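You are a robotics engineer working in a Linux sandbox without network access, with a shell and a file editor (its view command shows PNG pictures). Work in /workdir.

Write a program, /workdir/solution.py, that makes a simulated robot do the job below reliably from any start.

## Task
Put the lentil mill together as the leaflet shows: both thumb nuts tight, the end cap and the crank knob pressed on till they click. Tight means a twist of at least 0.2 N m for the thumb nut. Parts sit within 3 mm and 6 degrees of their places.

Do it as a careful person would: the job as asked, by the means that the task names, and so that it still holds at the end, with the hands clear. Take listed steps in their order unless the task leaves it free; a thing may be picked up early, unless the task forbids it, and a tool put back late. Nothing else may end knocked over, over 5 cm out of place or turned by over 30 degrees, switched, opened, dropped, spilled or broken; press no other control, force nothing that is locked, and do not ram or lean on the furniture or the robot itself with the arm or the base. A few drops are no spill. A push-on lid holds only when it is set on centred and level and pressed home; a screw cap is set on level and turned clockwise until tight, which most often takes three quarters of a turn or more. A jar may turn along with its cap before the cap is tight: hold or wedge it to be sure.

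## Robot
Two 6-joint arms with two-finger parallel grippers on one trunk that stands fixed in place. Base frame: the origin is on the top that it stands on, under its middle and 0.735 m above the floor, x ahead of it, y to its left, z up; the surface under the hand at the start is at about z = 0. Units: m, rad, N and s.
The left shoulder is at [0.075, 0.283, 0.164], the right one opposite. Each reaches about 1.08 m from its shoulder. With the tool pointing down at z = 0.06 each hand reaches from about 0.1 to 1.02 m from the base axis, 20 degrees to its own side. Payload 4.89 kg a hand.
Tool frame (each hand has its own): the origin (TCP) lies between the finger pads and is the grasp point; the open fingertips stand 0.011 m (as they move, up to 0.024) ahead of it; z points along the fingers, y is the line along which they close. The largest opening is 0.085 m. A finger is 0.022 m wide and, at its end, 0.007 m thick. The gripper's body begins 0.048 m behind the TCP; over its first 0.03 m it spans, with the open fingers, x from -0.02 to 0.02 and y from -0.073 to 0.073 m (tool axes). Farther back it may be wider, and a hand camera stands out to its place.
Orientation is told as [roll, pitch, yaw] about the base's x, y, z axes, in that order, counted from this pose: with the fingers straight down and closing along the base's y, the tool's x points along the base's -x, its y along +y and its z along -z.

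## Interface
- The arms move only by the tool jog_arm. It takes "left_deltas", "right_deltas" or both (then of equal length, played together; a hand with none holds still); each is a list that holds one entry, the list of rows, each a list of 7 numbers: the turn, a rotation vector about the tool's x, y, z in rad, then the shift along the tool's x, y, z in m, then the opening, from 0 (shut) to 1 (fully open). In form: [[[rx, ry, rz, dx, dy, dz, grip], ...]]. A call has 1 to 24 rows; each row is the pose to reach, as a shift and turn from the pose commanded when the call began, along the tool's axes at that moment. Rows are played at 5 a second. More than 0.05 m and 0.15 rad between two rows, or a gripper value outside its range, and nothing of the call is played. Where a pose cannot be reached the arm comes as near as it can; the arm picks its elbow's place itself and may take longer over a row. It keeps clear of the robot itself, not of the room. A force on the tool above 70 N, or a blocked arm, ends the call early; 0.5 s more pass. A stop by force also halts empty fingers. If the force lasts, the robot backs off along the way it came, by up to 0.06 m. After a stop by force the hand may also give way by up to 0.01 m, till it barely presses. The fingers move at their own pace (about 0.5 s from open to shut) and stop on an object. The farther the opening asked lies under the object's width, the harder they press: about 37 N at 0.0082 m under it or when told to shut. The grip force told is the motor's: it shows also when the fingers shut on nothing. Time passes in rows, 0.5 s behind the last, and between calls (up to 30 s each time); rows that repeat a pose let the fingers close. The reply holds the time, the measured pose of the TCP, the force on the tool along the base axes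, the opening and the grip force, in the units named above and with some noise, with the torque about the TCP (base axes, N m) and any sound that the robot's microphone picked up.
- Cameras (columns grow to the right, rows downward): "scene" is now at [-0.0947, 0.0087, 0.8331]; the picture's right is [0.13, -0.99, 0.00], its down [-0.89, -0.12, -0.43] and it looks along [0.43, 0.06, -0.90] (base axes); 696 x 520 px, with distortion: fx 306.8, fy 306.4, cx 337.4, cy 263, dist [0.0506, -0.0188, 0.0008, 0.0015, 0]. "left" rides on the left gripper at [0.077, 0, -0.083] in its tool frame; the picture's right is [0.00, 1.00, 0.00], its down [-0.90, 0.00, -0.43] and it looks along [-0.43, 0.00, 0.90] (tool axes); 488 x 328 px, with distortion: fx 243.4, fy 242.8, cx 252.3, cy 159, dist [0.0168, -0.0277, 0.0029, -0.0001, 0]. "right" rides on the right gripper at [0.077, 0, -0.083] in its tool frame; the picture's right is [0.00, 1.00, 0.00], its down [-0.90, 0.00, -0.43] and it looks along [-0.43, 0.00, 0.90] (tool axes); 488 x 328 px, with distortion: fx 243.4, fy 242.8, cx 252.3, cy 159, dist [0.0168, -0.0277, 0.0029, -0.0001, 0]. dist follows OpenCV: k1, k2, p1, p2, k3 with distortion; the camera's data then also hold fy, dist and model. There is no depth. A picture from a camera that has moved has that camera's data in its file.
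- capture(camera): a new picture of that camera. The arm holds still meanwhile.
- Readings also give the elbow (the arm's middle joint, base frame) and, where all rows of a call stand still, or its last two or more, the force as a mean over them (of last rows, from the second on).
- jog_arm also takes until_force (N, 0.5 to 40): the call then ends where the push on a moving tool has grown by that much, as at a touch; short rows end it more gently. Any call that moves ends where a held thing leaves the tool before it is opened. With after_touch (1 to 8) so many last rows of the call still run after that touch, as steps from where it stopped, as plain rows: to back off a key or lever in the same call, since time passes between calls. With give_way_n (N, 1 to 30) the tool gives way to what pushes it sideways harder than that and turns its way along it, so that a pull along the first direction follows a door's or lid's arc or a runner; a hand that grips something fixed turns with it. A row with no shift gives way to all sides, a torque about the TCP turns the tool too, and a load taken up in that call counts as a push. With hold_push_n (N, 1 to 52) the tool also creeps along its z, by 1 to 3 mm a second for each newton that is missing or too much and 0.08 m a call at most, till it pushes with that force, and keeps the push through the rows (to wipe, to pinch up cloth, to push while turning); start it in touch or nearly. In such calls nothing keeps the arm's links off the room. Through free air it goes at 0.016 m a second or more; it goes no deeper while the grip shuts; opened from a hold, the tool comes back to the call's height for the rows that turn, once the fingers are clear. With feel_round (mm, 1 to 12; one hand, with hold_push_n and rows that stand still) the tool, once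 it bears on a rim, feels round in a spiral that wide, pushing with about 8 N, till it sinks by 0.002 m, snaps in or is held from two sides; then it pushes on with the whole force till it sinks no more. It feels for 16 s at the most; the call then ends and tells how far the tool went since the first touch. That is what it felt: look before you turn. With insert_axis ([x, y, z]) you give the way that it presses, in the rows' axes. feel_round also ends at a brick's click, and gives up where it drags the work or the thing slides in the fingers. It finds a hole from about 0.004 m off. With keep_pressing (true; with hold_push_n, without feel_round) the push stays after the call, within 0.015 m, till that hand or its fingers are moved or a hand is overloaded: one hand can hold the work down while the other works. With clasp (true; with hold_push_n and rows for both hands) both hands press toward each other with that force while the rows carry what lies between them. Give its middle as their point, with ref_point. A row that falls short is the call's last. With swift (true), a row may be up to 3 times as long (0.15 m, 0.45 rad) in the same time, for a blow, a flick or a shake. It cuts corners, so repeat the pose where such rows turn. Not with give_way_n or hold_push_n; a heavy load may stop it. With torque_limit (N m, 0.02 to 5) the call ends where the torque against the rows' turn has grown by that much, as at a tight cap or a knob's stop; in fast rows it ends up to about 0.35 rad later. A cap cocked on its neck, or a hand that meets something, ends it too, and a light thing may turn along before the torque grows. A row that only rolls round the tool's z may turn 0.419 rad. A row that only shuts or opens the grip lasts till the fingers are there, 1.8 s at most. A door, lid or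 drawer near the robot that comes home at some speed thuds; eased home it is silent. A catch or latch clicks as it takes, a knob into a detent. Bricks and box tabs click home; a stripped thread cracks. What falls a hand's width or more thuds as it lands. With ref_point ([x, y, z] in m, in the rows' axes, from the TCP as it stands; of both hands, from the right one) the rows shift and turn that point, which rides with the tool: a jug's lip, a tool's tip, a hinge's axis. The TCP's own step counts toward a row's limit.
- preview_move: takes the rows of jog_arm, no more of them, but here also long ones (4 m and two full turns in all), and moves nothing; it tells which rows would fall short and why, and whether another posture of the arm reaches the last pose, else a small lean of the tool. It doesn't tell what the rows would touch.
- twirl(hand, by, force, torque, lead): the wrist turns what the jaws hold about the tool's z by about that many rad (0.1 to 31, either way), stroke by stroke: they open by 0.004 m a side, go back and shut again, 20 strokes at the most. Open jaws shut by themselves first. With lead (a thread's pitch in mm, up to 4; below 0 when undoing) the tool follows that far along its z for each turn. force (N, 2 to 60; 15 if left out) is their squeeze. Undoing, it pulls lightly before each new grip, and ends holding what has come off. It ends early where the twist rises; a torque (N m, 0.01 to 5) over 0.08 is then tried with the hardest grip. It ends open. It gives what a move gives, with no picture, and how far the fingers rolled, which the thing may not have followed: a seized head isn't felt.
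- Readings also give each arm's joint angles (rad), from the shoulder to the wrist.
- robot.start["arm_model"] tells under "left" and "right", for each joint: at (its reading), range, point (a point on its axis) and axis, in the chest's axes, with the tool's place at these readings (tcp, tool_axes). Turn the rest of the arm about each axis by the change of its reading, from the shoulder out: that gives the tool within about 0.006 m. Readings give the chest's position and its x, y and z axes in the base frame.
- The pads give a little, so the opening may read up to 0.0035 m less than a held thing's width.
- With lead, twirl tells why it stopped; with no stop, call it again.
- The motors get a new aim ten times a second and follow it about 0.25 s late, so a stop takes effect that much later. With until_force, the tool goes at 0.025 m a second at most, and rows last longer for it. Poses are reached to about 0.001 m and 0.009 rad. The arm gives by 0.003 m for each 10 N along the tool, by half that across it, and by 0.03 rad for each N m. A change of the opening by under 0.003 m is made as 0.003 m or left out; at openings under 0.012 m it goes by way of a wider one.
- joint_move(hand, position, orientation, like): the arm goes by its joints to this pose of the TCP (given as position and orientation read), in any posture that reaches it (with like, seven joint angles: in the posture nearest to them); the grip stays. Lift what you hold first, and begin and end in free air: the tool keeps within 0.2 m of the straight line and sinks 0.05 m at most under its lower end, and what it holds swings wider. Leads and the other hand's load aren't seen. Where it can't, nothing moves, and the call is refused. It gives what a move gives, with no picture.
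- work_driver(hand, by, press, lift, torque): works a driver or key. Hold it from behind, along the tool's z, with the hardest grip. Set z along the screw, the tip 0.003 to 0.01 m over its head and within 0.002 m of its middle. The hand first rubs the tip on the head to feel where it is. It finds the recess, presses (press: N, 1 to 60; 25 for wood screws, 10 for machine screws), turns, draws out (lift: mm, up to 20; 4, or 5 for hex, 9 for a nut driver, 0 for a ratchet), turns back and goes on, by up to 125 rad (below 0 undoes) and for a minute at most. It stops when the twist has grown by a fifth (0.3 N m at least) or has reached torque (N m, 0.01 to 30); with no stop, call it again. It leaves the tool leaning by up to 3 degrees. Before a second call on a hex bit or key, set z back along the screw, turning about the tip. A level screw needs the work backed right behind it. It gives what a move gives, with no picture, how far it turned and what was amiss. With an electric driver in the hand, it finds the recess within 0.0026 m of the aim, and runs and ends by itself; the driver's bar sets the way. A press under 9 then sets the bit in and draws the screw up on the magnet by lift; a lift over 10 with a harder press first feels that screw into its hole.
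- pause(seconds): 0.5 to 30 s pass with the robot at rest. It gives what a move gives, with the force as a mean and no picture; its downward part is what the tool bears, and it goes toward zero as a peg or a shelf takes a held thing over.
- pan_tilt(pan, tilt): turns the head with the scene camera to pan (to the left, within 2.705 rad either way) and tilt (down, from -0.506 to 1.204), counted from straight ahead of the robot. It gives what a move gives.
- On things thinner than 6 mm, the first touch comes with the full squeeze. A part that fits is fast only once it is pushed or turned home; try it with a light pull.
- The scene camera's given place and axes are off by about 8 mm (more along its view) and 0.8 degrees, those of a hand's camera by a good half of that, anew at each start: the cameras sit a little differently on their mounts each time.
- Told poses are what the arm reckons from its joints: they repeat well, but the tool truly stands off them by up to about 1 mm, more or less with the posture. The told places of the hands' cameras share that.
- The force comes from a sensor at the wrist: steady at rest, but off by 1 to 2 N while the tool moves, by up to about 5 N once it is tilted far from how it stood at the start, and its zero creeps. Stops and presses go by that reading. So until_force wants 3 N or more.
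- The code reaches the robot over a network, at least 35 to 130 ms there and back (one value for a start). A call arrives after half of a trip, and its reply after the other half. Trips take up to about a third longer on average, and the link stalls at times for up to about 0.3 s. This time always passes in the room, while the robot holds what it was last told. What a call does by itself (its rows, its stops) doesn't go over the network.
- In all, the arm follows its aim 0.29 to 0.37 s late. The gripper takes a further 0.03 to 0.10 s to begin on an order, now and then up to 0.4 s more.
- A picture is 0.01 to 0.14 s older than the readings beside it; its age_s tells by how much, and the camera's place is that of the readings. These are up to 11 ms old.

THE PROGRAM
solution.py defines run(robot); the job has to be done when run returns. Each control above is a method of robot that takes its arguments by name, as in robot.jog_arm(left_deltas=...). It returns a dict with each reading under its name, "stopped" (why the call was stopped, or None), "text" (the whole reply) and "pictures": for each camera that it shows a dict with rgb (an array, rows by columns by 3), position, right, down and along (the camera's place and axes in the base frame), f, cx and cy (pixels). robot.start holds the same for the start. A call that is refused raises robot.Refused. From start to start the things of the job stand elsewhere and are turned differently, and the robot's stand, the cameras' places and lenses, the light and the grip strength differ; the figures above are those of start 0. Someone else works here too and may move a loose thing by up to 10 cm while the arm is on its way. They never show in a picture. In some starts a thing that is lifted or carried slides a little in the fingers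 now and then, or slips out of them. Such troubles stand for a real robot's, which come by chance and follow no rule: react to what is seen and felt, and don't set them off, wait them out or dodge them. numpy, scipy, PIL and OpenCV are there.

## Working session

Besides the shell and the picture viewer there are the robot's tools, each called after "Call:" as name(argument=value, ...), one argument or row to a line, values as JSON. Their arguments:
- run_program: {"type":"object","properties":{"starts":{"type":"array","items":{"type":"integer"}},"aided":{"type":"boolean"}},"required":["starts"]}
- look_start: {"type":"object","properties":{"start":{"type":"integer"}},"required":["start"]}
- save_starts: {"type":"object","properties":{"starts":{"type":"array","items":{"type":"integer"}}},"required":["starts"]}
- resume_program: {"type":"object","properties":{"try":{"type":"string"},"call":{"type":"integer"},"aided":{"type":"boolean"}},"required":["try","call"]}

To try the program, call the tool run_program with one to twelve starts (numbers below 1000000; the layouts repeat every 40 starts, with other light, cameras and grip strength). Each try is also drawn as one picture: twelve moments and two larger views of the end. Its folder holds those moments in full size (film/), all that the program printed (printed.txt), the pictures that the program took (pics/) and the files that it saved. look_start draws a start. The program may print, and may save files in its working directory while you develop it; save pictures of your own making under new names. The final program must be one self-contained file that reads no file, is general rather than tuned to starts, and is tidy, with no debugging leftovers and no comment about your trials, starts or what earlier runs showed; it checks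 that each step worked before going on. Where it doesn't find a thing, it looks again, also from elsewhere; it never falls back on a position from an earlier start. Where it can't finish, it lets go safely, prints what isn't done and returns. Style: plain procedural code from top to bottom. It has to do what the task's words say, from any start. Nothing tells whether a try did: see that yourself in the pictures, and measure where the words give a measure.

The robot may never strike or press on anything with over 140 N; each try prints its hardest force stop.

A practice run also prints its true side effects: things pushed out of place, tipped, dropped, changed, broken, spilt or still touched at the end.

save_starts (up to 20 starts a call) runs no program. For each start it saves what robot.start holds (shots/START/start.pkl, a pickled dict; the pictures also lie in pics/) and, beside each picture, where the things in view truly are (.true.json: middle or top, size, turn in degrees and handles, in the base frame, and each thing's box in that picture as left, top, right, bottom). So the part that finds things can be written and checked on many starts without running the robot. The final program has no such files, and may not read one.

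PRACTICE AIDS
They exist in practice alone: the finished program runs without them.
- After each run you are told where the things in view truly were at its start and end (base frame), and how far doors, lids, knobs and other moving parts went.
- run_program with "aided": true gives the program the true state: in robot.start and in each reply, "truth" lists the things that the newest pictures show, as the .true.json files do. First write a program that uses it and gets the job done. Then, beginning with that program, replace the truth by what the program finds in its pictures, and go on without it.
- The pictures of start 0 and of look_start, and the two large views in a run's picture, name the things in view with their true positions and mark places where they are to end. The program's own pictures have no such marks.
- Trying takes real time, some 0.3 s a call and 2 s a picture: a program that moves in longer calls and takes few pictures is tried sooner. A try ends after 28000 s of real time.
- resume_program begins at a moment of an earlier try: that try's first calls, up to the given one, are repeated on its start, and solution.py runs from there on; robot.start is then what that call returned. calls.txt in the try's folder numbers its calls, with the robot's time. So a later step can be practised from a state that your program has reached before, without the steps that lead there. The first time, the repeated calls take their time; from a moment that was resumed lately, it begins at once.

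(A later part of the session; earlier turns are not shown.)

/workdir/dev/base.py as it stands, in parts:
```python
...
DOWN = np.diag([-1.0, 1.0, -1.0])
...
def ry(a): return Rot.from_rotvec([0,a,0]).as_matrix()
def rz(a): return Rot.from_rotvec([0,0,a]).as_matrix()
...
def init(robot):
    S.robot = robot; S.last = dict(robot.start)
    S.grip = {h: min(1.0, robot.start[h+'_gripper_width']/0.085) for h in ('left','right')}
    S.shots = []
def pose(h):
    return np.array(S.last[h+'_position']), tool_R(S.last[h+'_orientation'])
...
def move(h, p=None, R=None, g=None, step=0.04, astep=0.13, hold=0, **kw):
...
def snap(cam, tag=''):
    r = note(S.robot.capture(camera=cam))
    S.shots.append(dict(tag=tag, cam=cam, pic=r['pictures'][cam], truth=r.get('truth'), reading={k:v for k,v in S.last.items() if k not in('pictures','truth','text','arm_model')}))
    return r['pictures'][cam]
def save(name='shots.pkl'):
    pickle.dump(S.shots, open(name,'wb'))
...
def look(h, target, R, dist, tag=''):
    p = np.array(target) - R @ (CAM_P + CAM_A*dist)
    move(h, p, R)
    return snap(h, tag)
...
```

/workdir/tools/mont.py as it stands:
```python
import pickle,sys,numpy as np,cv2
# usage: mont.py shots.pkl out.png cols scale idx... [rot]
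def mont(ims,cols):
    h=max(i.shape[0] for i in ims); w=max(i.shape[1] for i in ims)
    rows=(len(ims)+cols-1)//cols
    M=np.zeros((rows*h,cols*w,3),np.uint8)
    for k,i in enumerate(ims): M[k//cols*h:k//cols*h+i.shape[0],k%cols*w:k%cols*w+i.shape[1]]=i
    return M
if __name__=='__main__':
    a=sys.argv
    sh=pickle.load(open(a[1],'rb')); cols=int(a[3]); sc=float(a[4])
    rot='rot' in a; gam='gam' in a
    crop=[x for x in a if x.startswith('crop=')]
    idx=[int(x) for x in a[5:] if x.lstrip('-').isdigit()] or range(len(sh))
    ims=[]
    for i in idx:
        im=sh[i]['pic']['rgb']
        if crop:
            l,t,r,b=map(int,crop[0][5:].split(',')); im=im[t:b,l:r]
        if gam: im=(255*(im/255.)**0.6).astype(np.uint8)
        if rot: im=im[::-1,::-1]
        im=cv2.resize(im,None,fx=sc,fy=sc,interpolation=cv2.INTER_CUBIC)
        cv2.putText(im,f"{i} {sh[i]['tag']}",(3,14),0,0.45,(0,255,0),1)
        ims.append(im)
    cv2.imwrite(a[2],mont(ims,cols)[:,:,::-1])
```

View /workdir/pics/a.png

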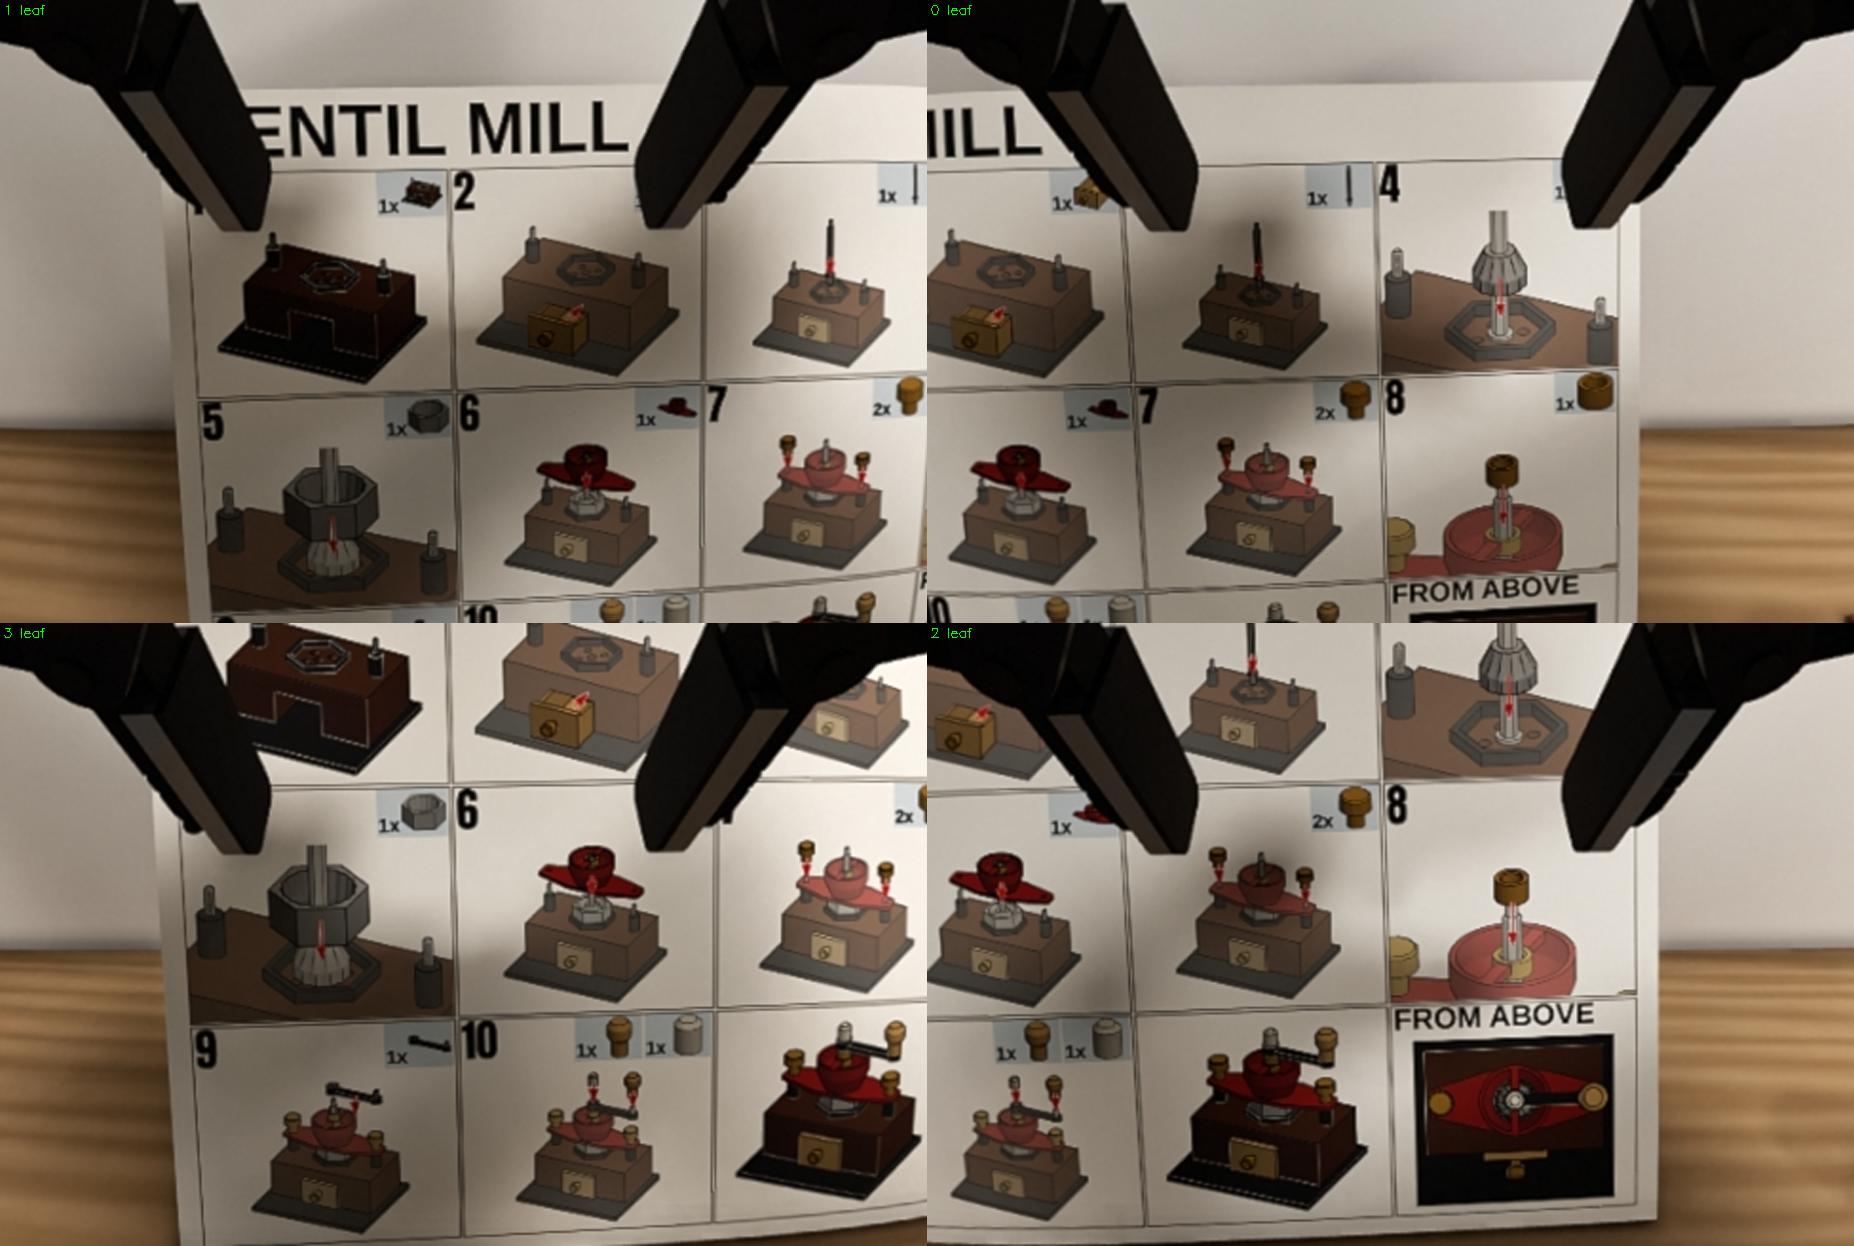

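View /workdir/pics/b.png

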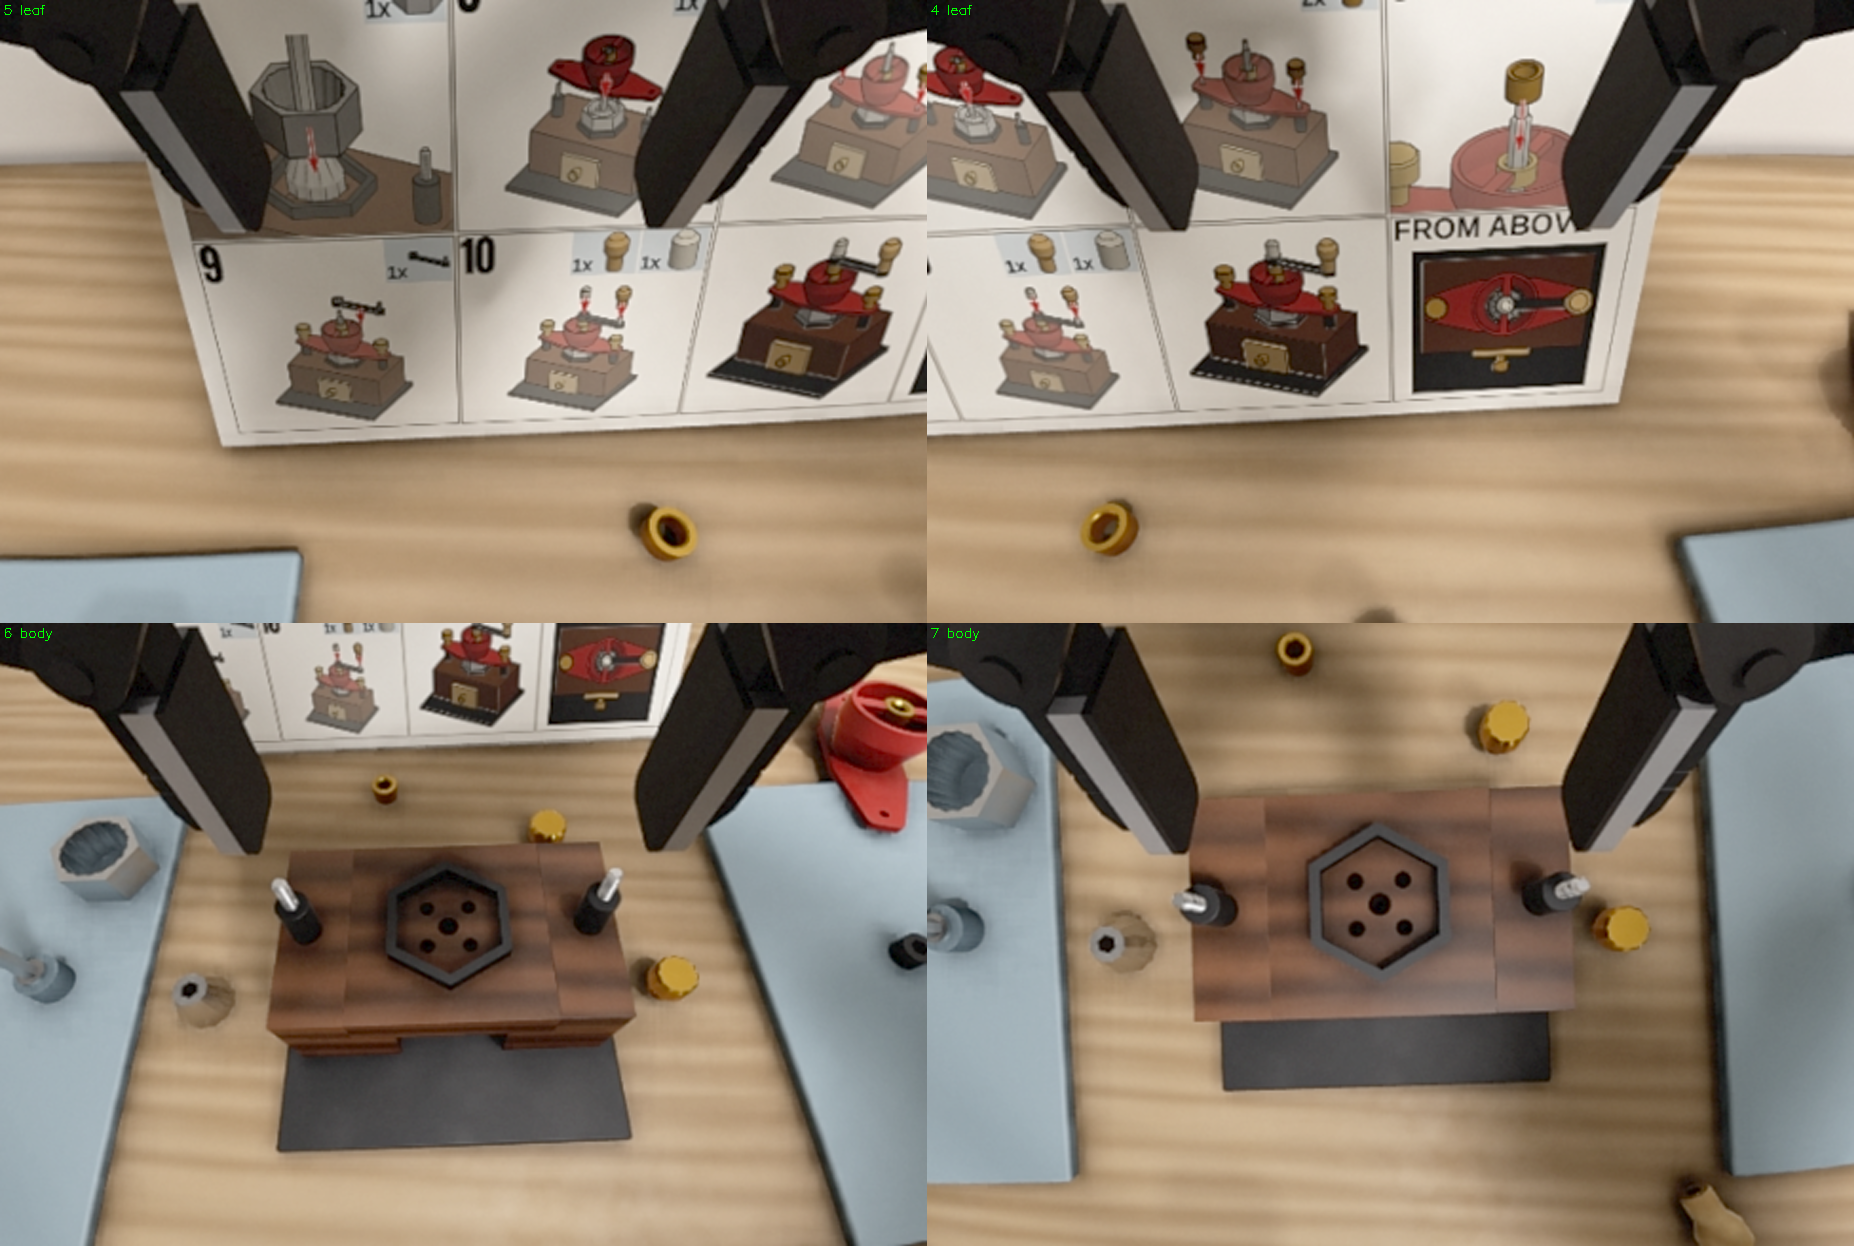

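```bash
cd /workdir; cat > dev/ex2.py <<'E'
def run(robot):
    init(robot)
    T = robot.start['truth']
    T.append(dict(name='spindle end cap', centre=[0.301,-0.499,0.01]))
    for h in ('left','right'):
        p,R = pose(h); move(h, [0.45,0.35 if h=='left' else -0.35,0.3], DOWN)
    def views(h, name, c, dist, extra=()):
        c = np.array(c)
        p,R = pose(h)
        move(h, [c[0],c[1],0.25], DOWN)
        look(h, c, ry(0.44)@DOWN, dist, name)
        look(h, c, DOWN, dist, name)
        for yaw,pitch,d in extra:
            move(h, [c[0],c[1],0.25], rz(yaw)@DOWN)
            look(h, c, rz(yaw)@ry(pitch)@DOWN, d, name)
        p,R = pose(h); move(h, [p[0],p[1],0.25])
    g = lambda n,i=0: [x for x in T if x['name']==n][i]['centre']
    views('left','drawer', g('flour drawer'), 0.17, [(0.6,-0.5,0.17),(-1.0,-0.5,0.17)])
    views('left','spindle', np.array(g('mill spindle'))+[0,0,0.04], 0.16, [(0,-0.6,0.15),(-1.2,-0.7,0.14)])
    views('left','ring', g('grinding ring'), 0.15)
    views('left','cone', g('grinding cone'), 0.15, [(-0.3,-0.5,0.15)])
    move('left',[0.45,0.45,0.3],DOWN)
    views('right','hopper', g('mill hopper'), 0.17, [(1.2,-0.5,0.18)])
    views('right','crank', g('mill crank'), 0.15, [(0,-0.5,0.15)])
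    views('right','nut', g('thumb nut',0), 0.14, [(1.4,-0.5,0.14)])
    views('right','cap', g('spindle end cap'), 0.14, [(0,-0.5,0.14)])
    views('right','knob', g('wooden crank knob'), 0.14, [(0.8,-0.3,0.14)])
    save()
E
cat dev/base.py dev/ex2.py > solution.py
```

```text
(no output)
```

Call:
run_program(
  starts=[1],
  aided=true,
)

```text
start 1: the program ran to its end; ended at 108 s after 87 calls; force stops 1, the hardest at 70 N; side effects: none; picture: runs/006_start1/film.png
truly, at the start (base frame, m): mill body middle [0.306, -0.01, 0.056], turned -88.0 degrees; flour drawer middle [0.362, 0.433, 0.031], turned 125.0 degrees; mill spindle middle [0.318, 0.232, 0.071], turned -87.0 degrees; grinding cone middle [0.309, 0.14, 0.012], turned 162.0 degrees; grinding ring middle [0.401, 0.217, 0.023], turned 2.0 degrees; mill hopper middle [0.51, -0.337, 0.029], turned -14.0 degrees; spacer sleeve middle [0.477, 0.038, 0.006], turned -62.0 degrees; mill crank middle [0.335, -0.333, 0.021], turned -87.0 degrees; thumb nut middle [0.427, -0.078, 0.013], turned 25.0 degrees; thumb nut middle [0.316, -0.141, 0.013], turned 131.0 degrees; wooden crank knob middle [0.15, -0.197, 0.012], turned 126.0 degrees; lentil mill leaflet middle [0.62, 0.026, 0.133], turned -87.0 degrees; mill parts board middle [0.314, 0.312, 0.013], turned -87.0 degrees; mill parts board middle [0.33, -0.336, 0.005], turned -87.0 degrees
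truly, at the end (base frame, m): mill body middle [0.306, -0.01, 0.056], turned -88.0 degrees; flour drawer middle [0.362, 0.433, 0.031], turned 125.0 degrees; mill spindle middle [0.318, 0.232, 0.071], turned -87.0 degrees; grinding cone middle [0.309, 0.14, 0.012], turned 162.0 degrees; grinding ring middle [0.401, 0.217, 0.023], turned 2.0 degrees; mill hopper middle [0.51, -0.337, 0.029], turned -14.0 degrees; spacer sleeve middle [0.477, 0.038, 0.006], turned -62.0 degrees; mill crank middle [0.335, -0.333, 0.021], turned -87.0 degrees; thumb nut middle [0.427, -0.078, 0.013], turned 25.0 degrees; thumb nut middle [0.316, -0.141, 0.013], turned 131.0 degrees; spindle end cap middle [0.301, -0.499, 0.01], turned -168.0 degrees; napkin middle [0.281, -0.594, 0.022], its own corners [[0.389, -0.596, 0.006], [0.291, -0.558, 0.001], [0.171, -0.568, 0.001], [0.26, -0.652, 0.001]], 16% lying open; mill parts board middle [0.33, -0.336, 0.005], turned -87.0 degrees; mill parts board middle [0.314, 0.312, 0.013], turned -87.0 degrees
  stopped: stopped in row 5 (right hand): the force on the tool passed its limit at 70 N (the readings are from after the stop); the commanded pose is now the measured one
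```

```bash
cd /workdir; python3 - <<'E'
import pickle
sh=pickle.load(open('runs/006_start1/shots.pkl','rb'))
print([(i,s['tag']) for i,s in enumerate(sh)])
E
grep -n -i -B1 -A1 stop runs/006_start1/calls.txt | cut -c1-200; python3 tools/mont.py runs/006_start1/shots.pkl pics/a.png 4 2.1 0 1 2 3 4 5 6 7 8 9 10 12 rot gam crop=140,60,360,260;python3 tools/mont.py runs/006_start1/shots.pkl pics/b.png 5 1.7 13 14 15 16 17 18 19 20 21 22 23 24 25 26 27 rot gam crop=140,60,360,260
```

```text
[(0, 'drawer'), (1, 'drawer'), (2, 'drawer'), (3, 'drawer'), (4, 'spindle'), (5, 'spindle'), (6, 'spindle'), (7, 'spindle'), (8, 'ring'), (9, 'ring'), (10, 'cone'), (11, 'cone'), (12, 'cone'), (13, 'hopper'), (14, 'hopper'), (15, 'hopper'), (16, 'crank'), (17, 'crank'), (18, 'crank'), (19, 'nut'), (20, 'nut'), (21, 'nut'), (22, 'cap'), (23, 'cap'), (24, 'cap'), (25, 'knob'), (26, 'knob'), (27, 'knob')]
```

View /workdir/pics/a.png

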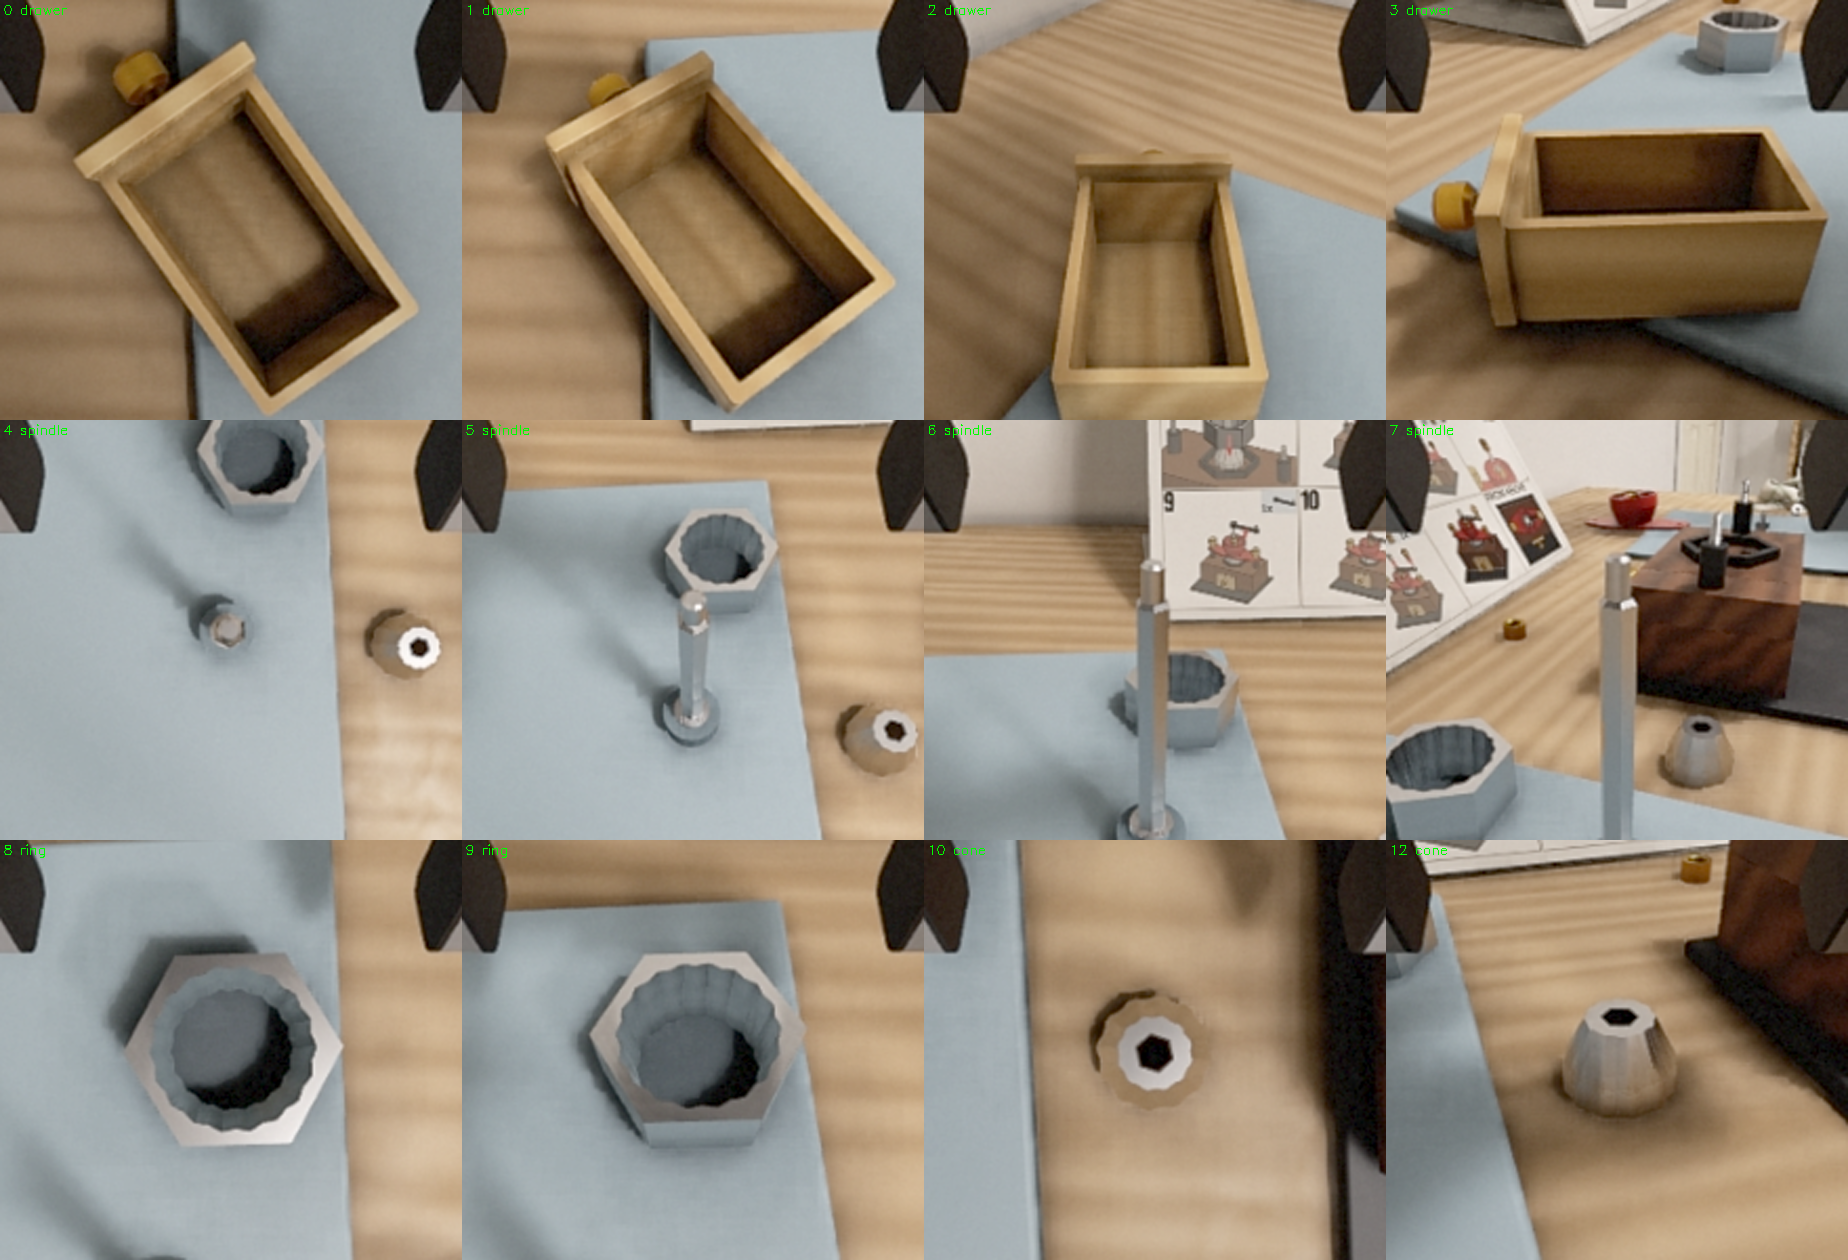

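View /workdir/pics/b.png

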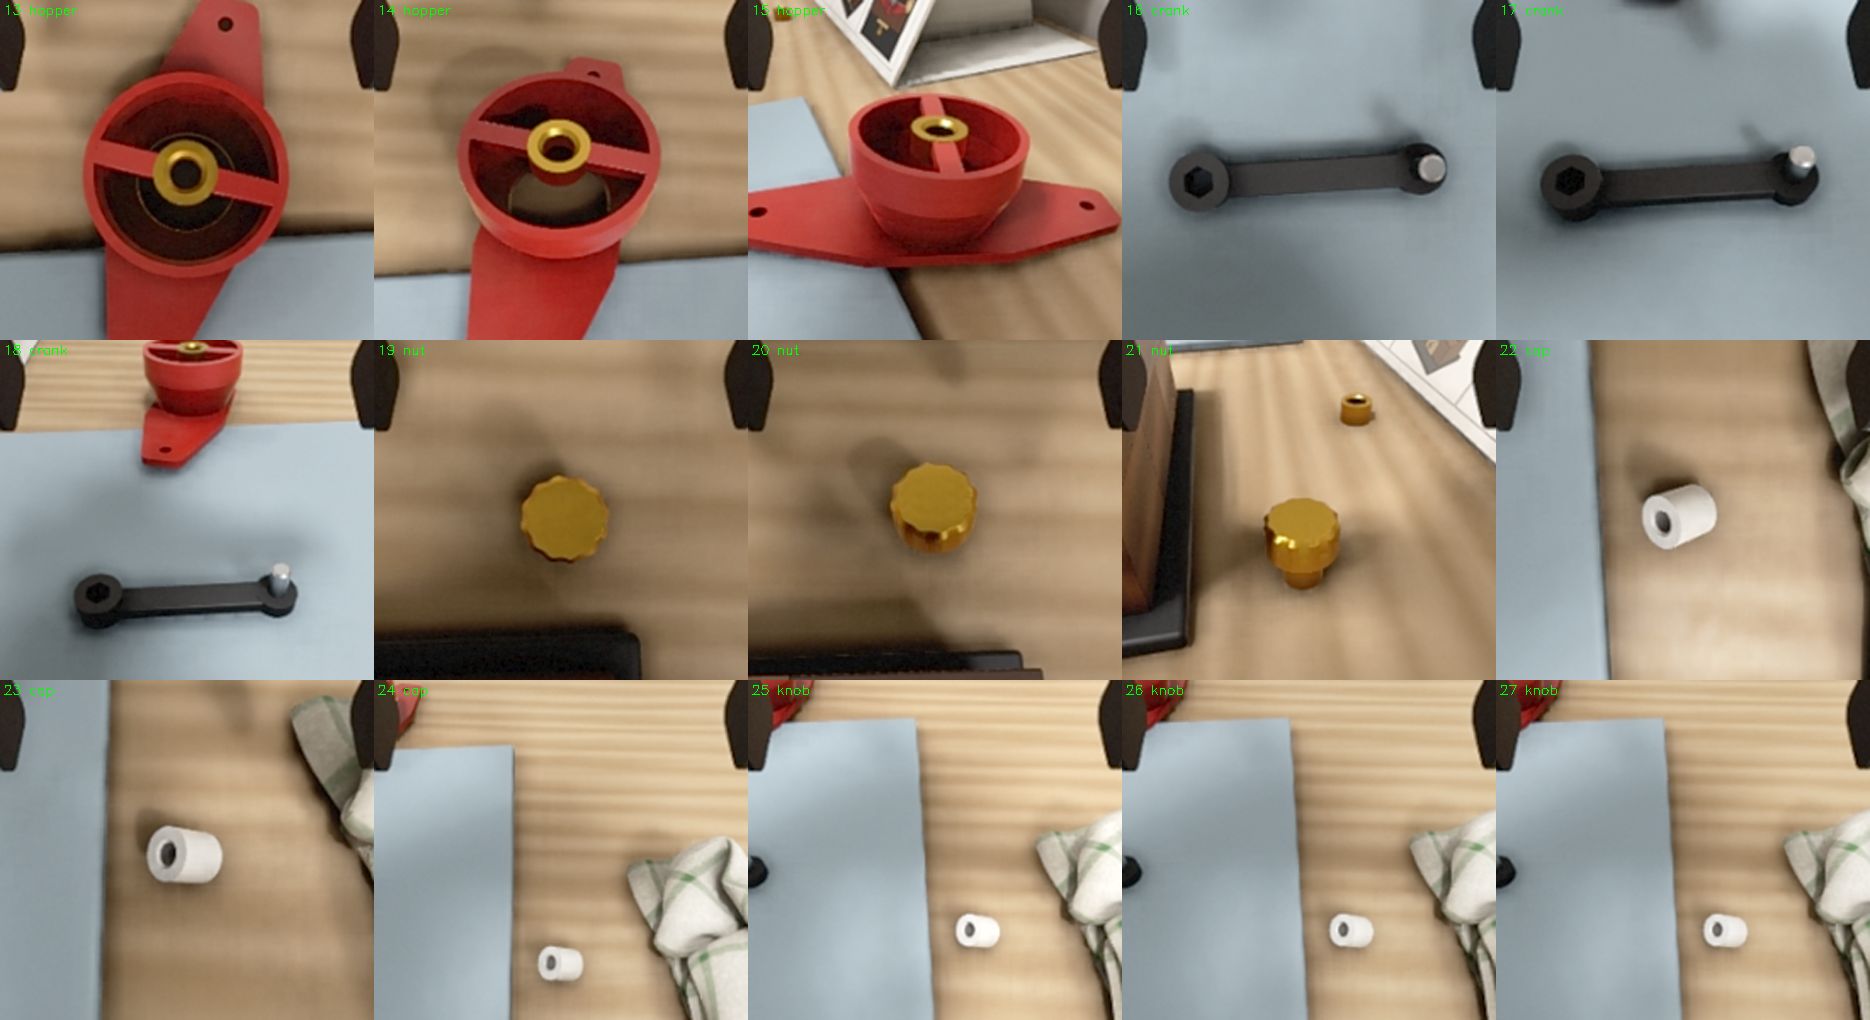

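```bash
cd /workdir; tail -28 runs/006_start1/calls.txt | cut -c1-170; python3 - <<'E'
import pickle,numpy as np
sh=pickle.load(open('runs/006_start1/shots.pkl','rb'))
for i in range(19,28):
    r=sh[i]['reading']; print(i,r['right_position'],r['right_orientation'],r['right_joint angles'],r['right_force'])
print([t for t in sh[22]['truth'] if 'cap' in t['name']])
E
```

```text
60 76.3 s jog_arm
61 79.3 s jog_arm
62 82.1 s jog_arm
63 82.2 s capture
64 83.9 s jog_arm
65 84.0 s capture
66 87.0 s jog_arm
67 88.8 s jog_arm
68 88.9 s capture
69 90.7 s jog_arm
70 93.8 s jog_arm
71 95.8 s jog_arm
72 95.9 s capture
73 97.4 s jog_arm
74 97.5 s capture
75 99.2 s jog_arm
76 100.6 s jog_arm
77 100.7 s capture
78 101.6 s jog_arm
79 102.5 s jog_arm
80 103.5 s jog_arm
81 103.6 s capture
82 104.5 s jog_arm
83 104.6 s capture
84 105.6 s jog_arm
85 106.5 s jog_arm
86 106.6 s capture
87 108.0 s jog_arm
19 [0.4615, -0.077, 0.0455] [0.0, 0.438, -0.002] [0.375, 0.469, 0.0, 1.756, 1.813, 1.414, 0.344] [-0.4, 0.0, -0.3]
20 [0.4439, -0.0783, 0.0564] [0.0, 0.0, -0.002] [0.463, 0.278, 0.0, 2.07, 2.346, 1.571, 0.464] [0.2, 0.1, -0.3]
21 [0.4287, -0.0845, 0.0754] [0.004, -0.449, 1.403] [0.258, 0.147, 0.0, 2.339, 2.677, 1.162, -1.107] [-0.4, 0.4, 2.9]
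22 [0.3344, -0.4997, 0.0422] [-0.002, 0.441, -0.004] [-0.562, 0.016, 0.0, 2.391, 2.026, 1.801, -0.513] [-0.5, 0.6, -0.6]
23 [0.3181, -0.499, 0.053] [-0.002, -0.002, 0.002] [-0.817, -0.375, 0.0, 2.688, 2.316, 1.571, -0.817] [0.1, 0.4, 0.0]
24 [0.298, -0.4989, 0.1569] [0.002, -0.236, -0.002] [-1.154, -0.946, 0.0, 2.594, 1.744, 1.354, -1.141] [0.3, 0.2, 1.1]
25 [0.2891, -0.476, 0.1528] [0.0, -0.189, -0.004] [-1.066, -0.981, 0.0, 2.601, 1.71, 1.407, -1.056] [-0.1, -0.1, 1.0]
26 [0.2891, -0.4761, 0.1528] [0.0, -0.185, -0.004] [-1.065, -0.979, 0.0, 2.601, 1.712, 1.408, -1.052] [0.0, -0.2, 0.9]
27 [0.2891, -0.4761, 0.1528] [0.0, -0.185, -0.004] [-1.065, -0.979, 0.0, 2.601, 1.712, 1.408, -1.052] [0.0, 0.0, 1.2]
[{'name': 'spindle end cap', 'centre': [0.301, -0.499, 0.01], 'size': [0.016, 0.016, 0.019], 'yaw': -168.0, 'tilt': 134, 'foot_top_z': [-0.003, 0.024]}]
```

View /workdir/runs/006_start1/film.png

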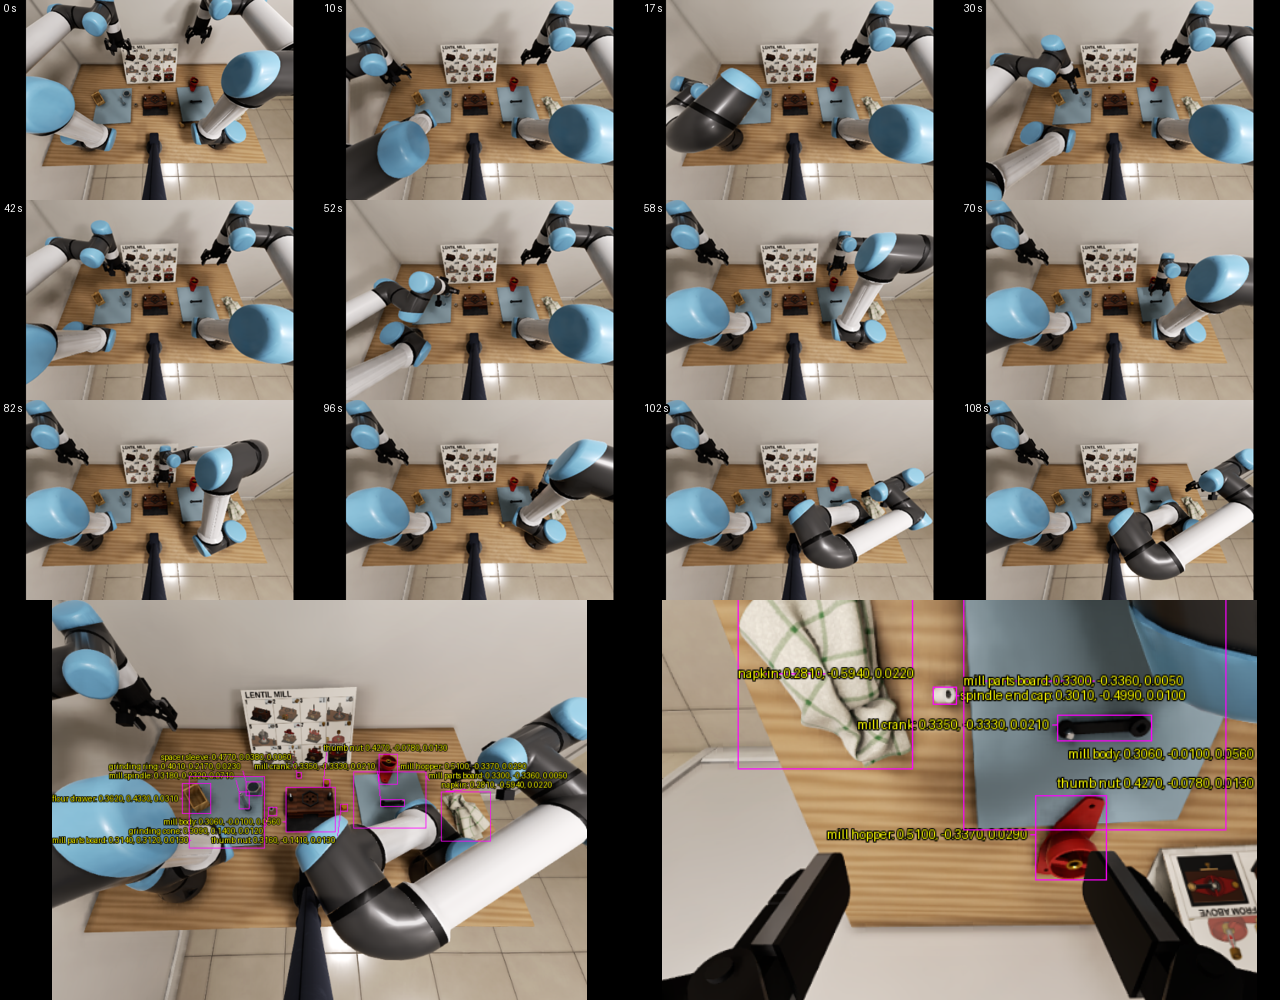

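```bash
cd /workdir; python3 - <<'E'
import pickle,numpy as np,cv2,sys
sys.path.insert(0,'tools')
from mont import mont
ims=[]
for s in range(0,40,2):
    st=pickle.load(open(f'shots/{s}/start.pkl','rb'))
    im=st['pictures']['scene']['rgb'][90:400,100:600].copy()
    im=cv2.resize(im,None,fx=0.92,fy=0.92,interpolation=cv2.INTER_AREA)
    cv2.putText(im,str(s),(3,14),0,0.5,(0,255,0),1); ims.append(im)
cv2.imwrite('pics/a.png',mont(ims,4)[:,:,::-1])
for s in range(0,40,5):
    st=pickle.load(open(f'shots/{s}/start.pkl','rb'))
    print(s,st['chest position'],st['arm_model']['left']['point'][0],st['arm_model']['right']['point'][0],st['left_position'],st['right_position'],[ (c,p['f'],p['cx'],p['cy'],p['rgb'].shape[:2]) for c,p in st['pictures'].items()])
E
python3 -c "import torch" ; python3 -c "import numba"; python3 -c "import sklearn"; python3 -c "import matplotlib"; which gcc g++ cc; python3 --version
```

```text
0 [-0.0003, -0.0001, 0.1638] [0.06, 0.42, 0.0] [0.06, -0.42, 0.0] [0.5551, 0.3389, 0.3438] [0.5575, -0.0605, 0.3322] [('scene', 306.8, 337.4, 263.0, (520, 696)), ('right', 243.4, 252.3, 159.0, (328, 488)), ('left', 243.4, 252.3, 159.0, (328, 488))]
5 [-0.0001, -0.0001, 0.1641] [0.06, 0.42, 0.0] [0.06, -0.42, 0.0] [0.5817, 0.4583, 0.2937] [0.5456, -0.1308, 0.3392] [('scene', 320.2, 337.4, 263.0, (520, 696)), ('right', 243.4, 252.3, 159.0, (328, 488)), ('left', 243.4, 252.3, 159.0, (328, 488))]
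10 [-0.0, 0.0001, 0.1639] [0.06, 0.42, 0.0] [0.06, -0.42, 0.0] [0.6068, 0.2223, 0.3293] [0.5017, -0.2518, 0.3129] [('scene', 289.5, 337.4, 263.0, (520, 696)), ('right', 243.4, 252.3, 159.0, (328, 488)), ('left', 243.4, 252.3, 159.0, (328, 488))]
15 [-0.0, -0.0001, 0.164] [0.06, 0.42, 0.0] [0.06, -0.42, 0.0] [0.4797, 0.291, 0.3489] [0.5223, -0.2046, 0.3216] [('scene', 277.5, 337.4, 263.0, (520, 696)), ('right', 243.4, 252.3, 159.0, (328, 488)), ('left', 243.4, 252.3, 159.0, (328, 488))]
20 [0.0001, -0.0002, 0.164] [0.06, 0.42, 0.0] [0.06, -0.42, 0.0] [0.5383, 0.158, 0.2722] [0.5125, -0.2291, 0.3319] [('scene', 297.9, 337.4, 263.0, (520, 696)), ('right', 243.4, 252.3, 159.0, (328, 488)), ('left', 243.4, 252.3, 159.0, (328, 488))]
25 [-0.0001, 0.0, 0.1641] [0.06, 0.42, 0.0] [0.06, -0.42, 0.0] [0.5478, 0.4845, 0.3123] [0.5875, -0.084, 0.2656] [('scene', 356.8, 337.4, 263.0, (520, 696)), ('right', 243.4, 252.3, 159.0, (328, 488)), ('left', 243.4, 252.3, 159.0, (328, 488))]
30 [-0.0002, 0.0001, 0.1638] [0.06, 0.42, 0.0] [0.06, -0.42, 0.0] [0.5578, 0.0621, 0.3246] [0.5484, -0.5925, 0.287] [('scene', 309.7, 337.4, 263.0, (520, 696)), ('right', 243.4, 252.3, 159.0, (328, 488)), ('left', 243.4, 252.3, 159.0, (328, 488))]
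35 [0.0, -0.0, 0.164] [0.06, 0.42, 0.0] [0.06, -0.42, 0.0] [0.514, 0.2249, 0.308] [0.5208, -0.2089, 0.288] [('scene', 324.0, 337.4, 263.0, (520, 696)), ('right', 243.4, 252.3, 159.0, (328, 488)), ('left', 243.4, 252.3, 159.0, (328, 488))]
Python 3.13.15Traceback (most recent call last):
  File "<string>", line 1, in <module>
    import torch
ModuleNotFoundError: No module named 'torch'
Traceback (most recent call last):
  File "<string>", line 1, in <module>
    import numba
ModuleNotFoundError: No module named 'numba'
Traceback (most recent call last):
  File "<string>", line 1, in <module>
    import sklearn
ModuleNotFoundError: No module named 'sklearn'
Traceback (most recent call last):
  File "<string>", line 1, in <module>
    import matplotlib
ModuleNotFoundError: No module named 'matplotlib'
which: no gcc in (/usr/local/sbin:/usr/local/bin:/usr/sbin:/usr/bin:/sbin:/bin)
which: no g++ in (/usr/local/sbin:/usr/local/bin:/usr/sbin:/usr/bin:/sbin:/bin)
which: no cc in (/usr/local/sbin:/usr/local/bin:/usr/sbin:/usr/bin:/sbin:/bin)
```

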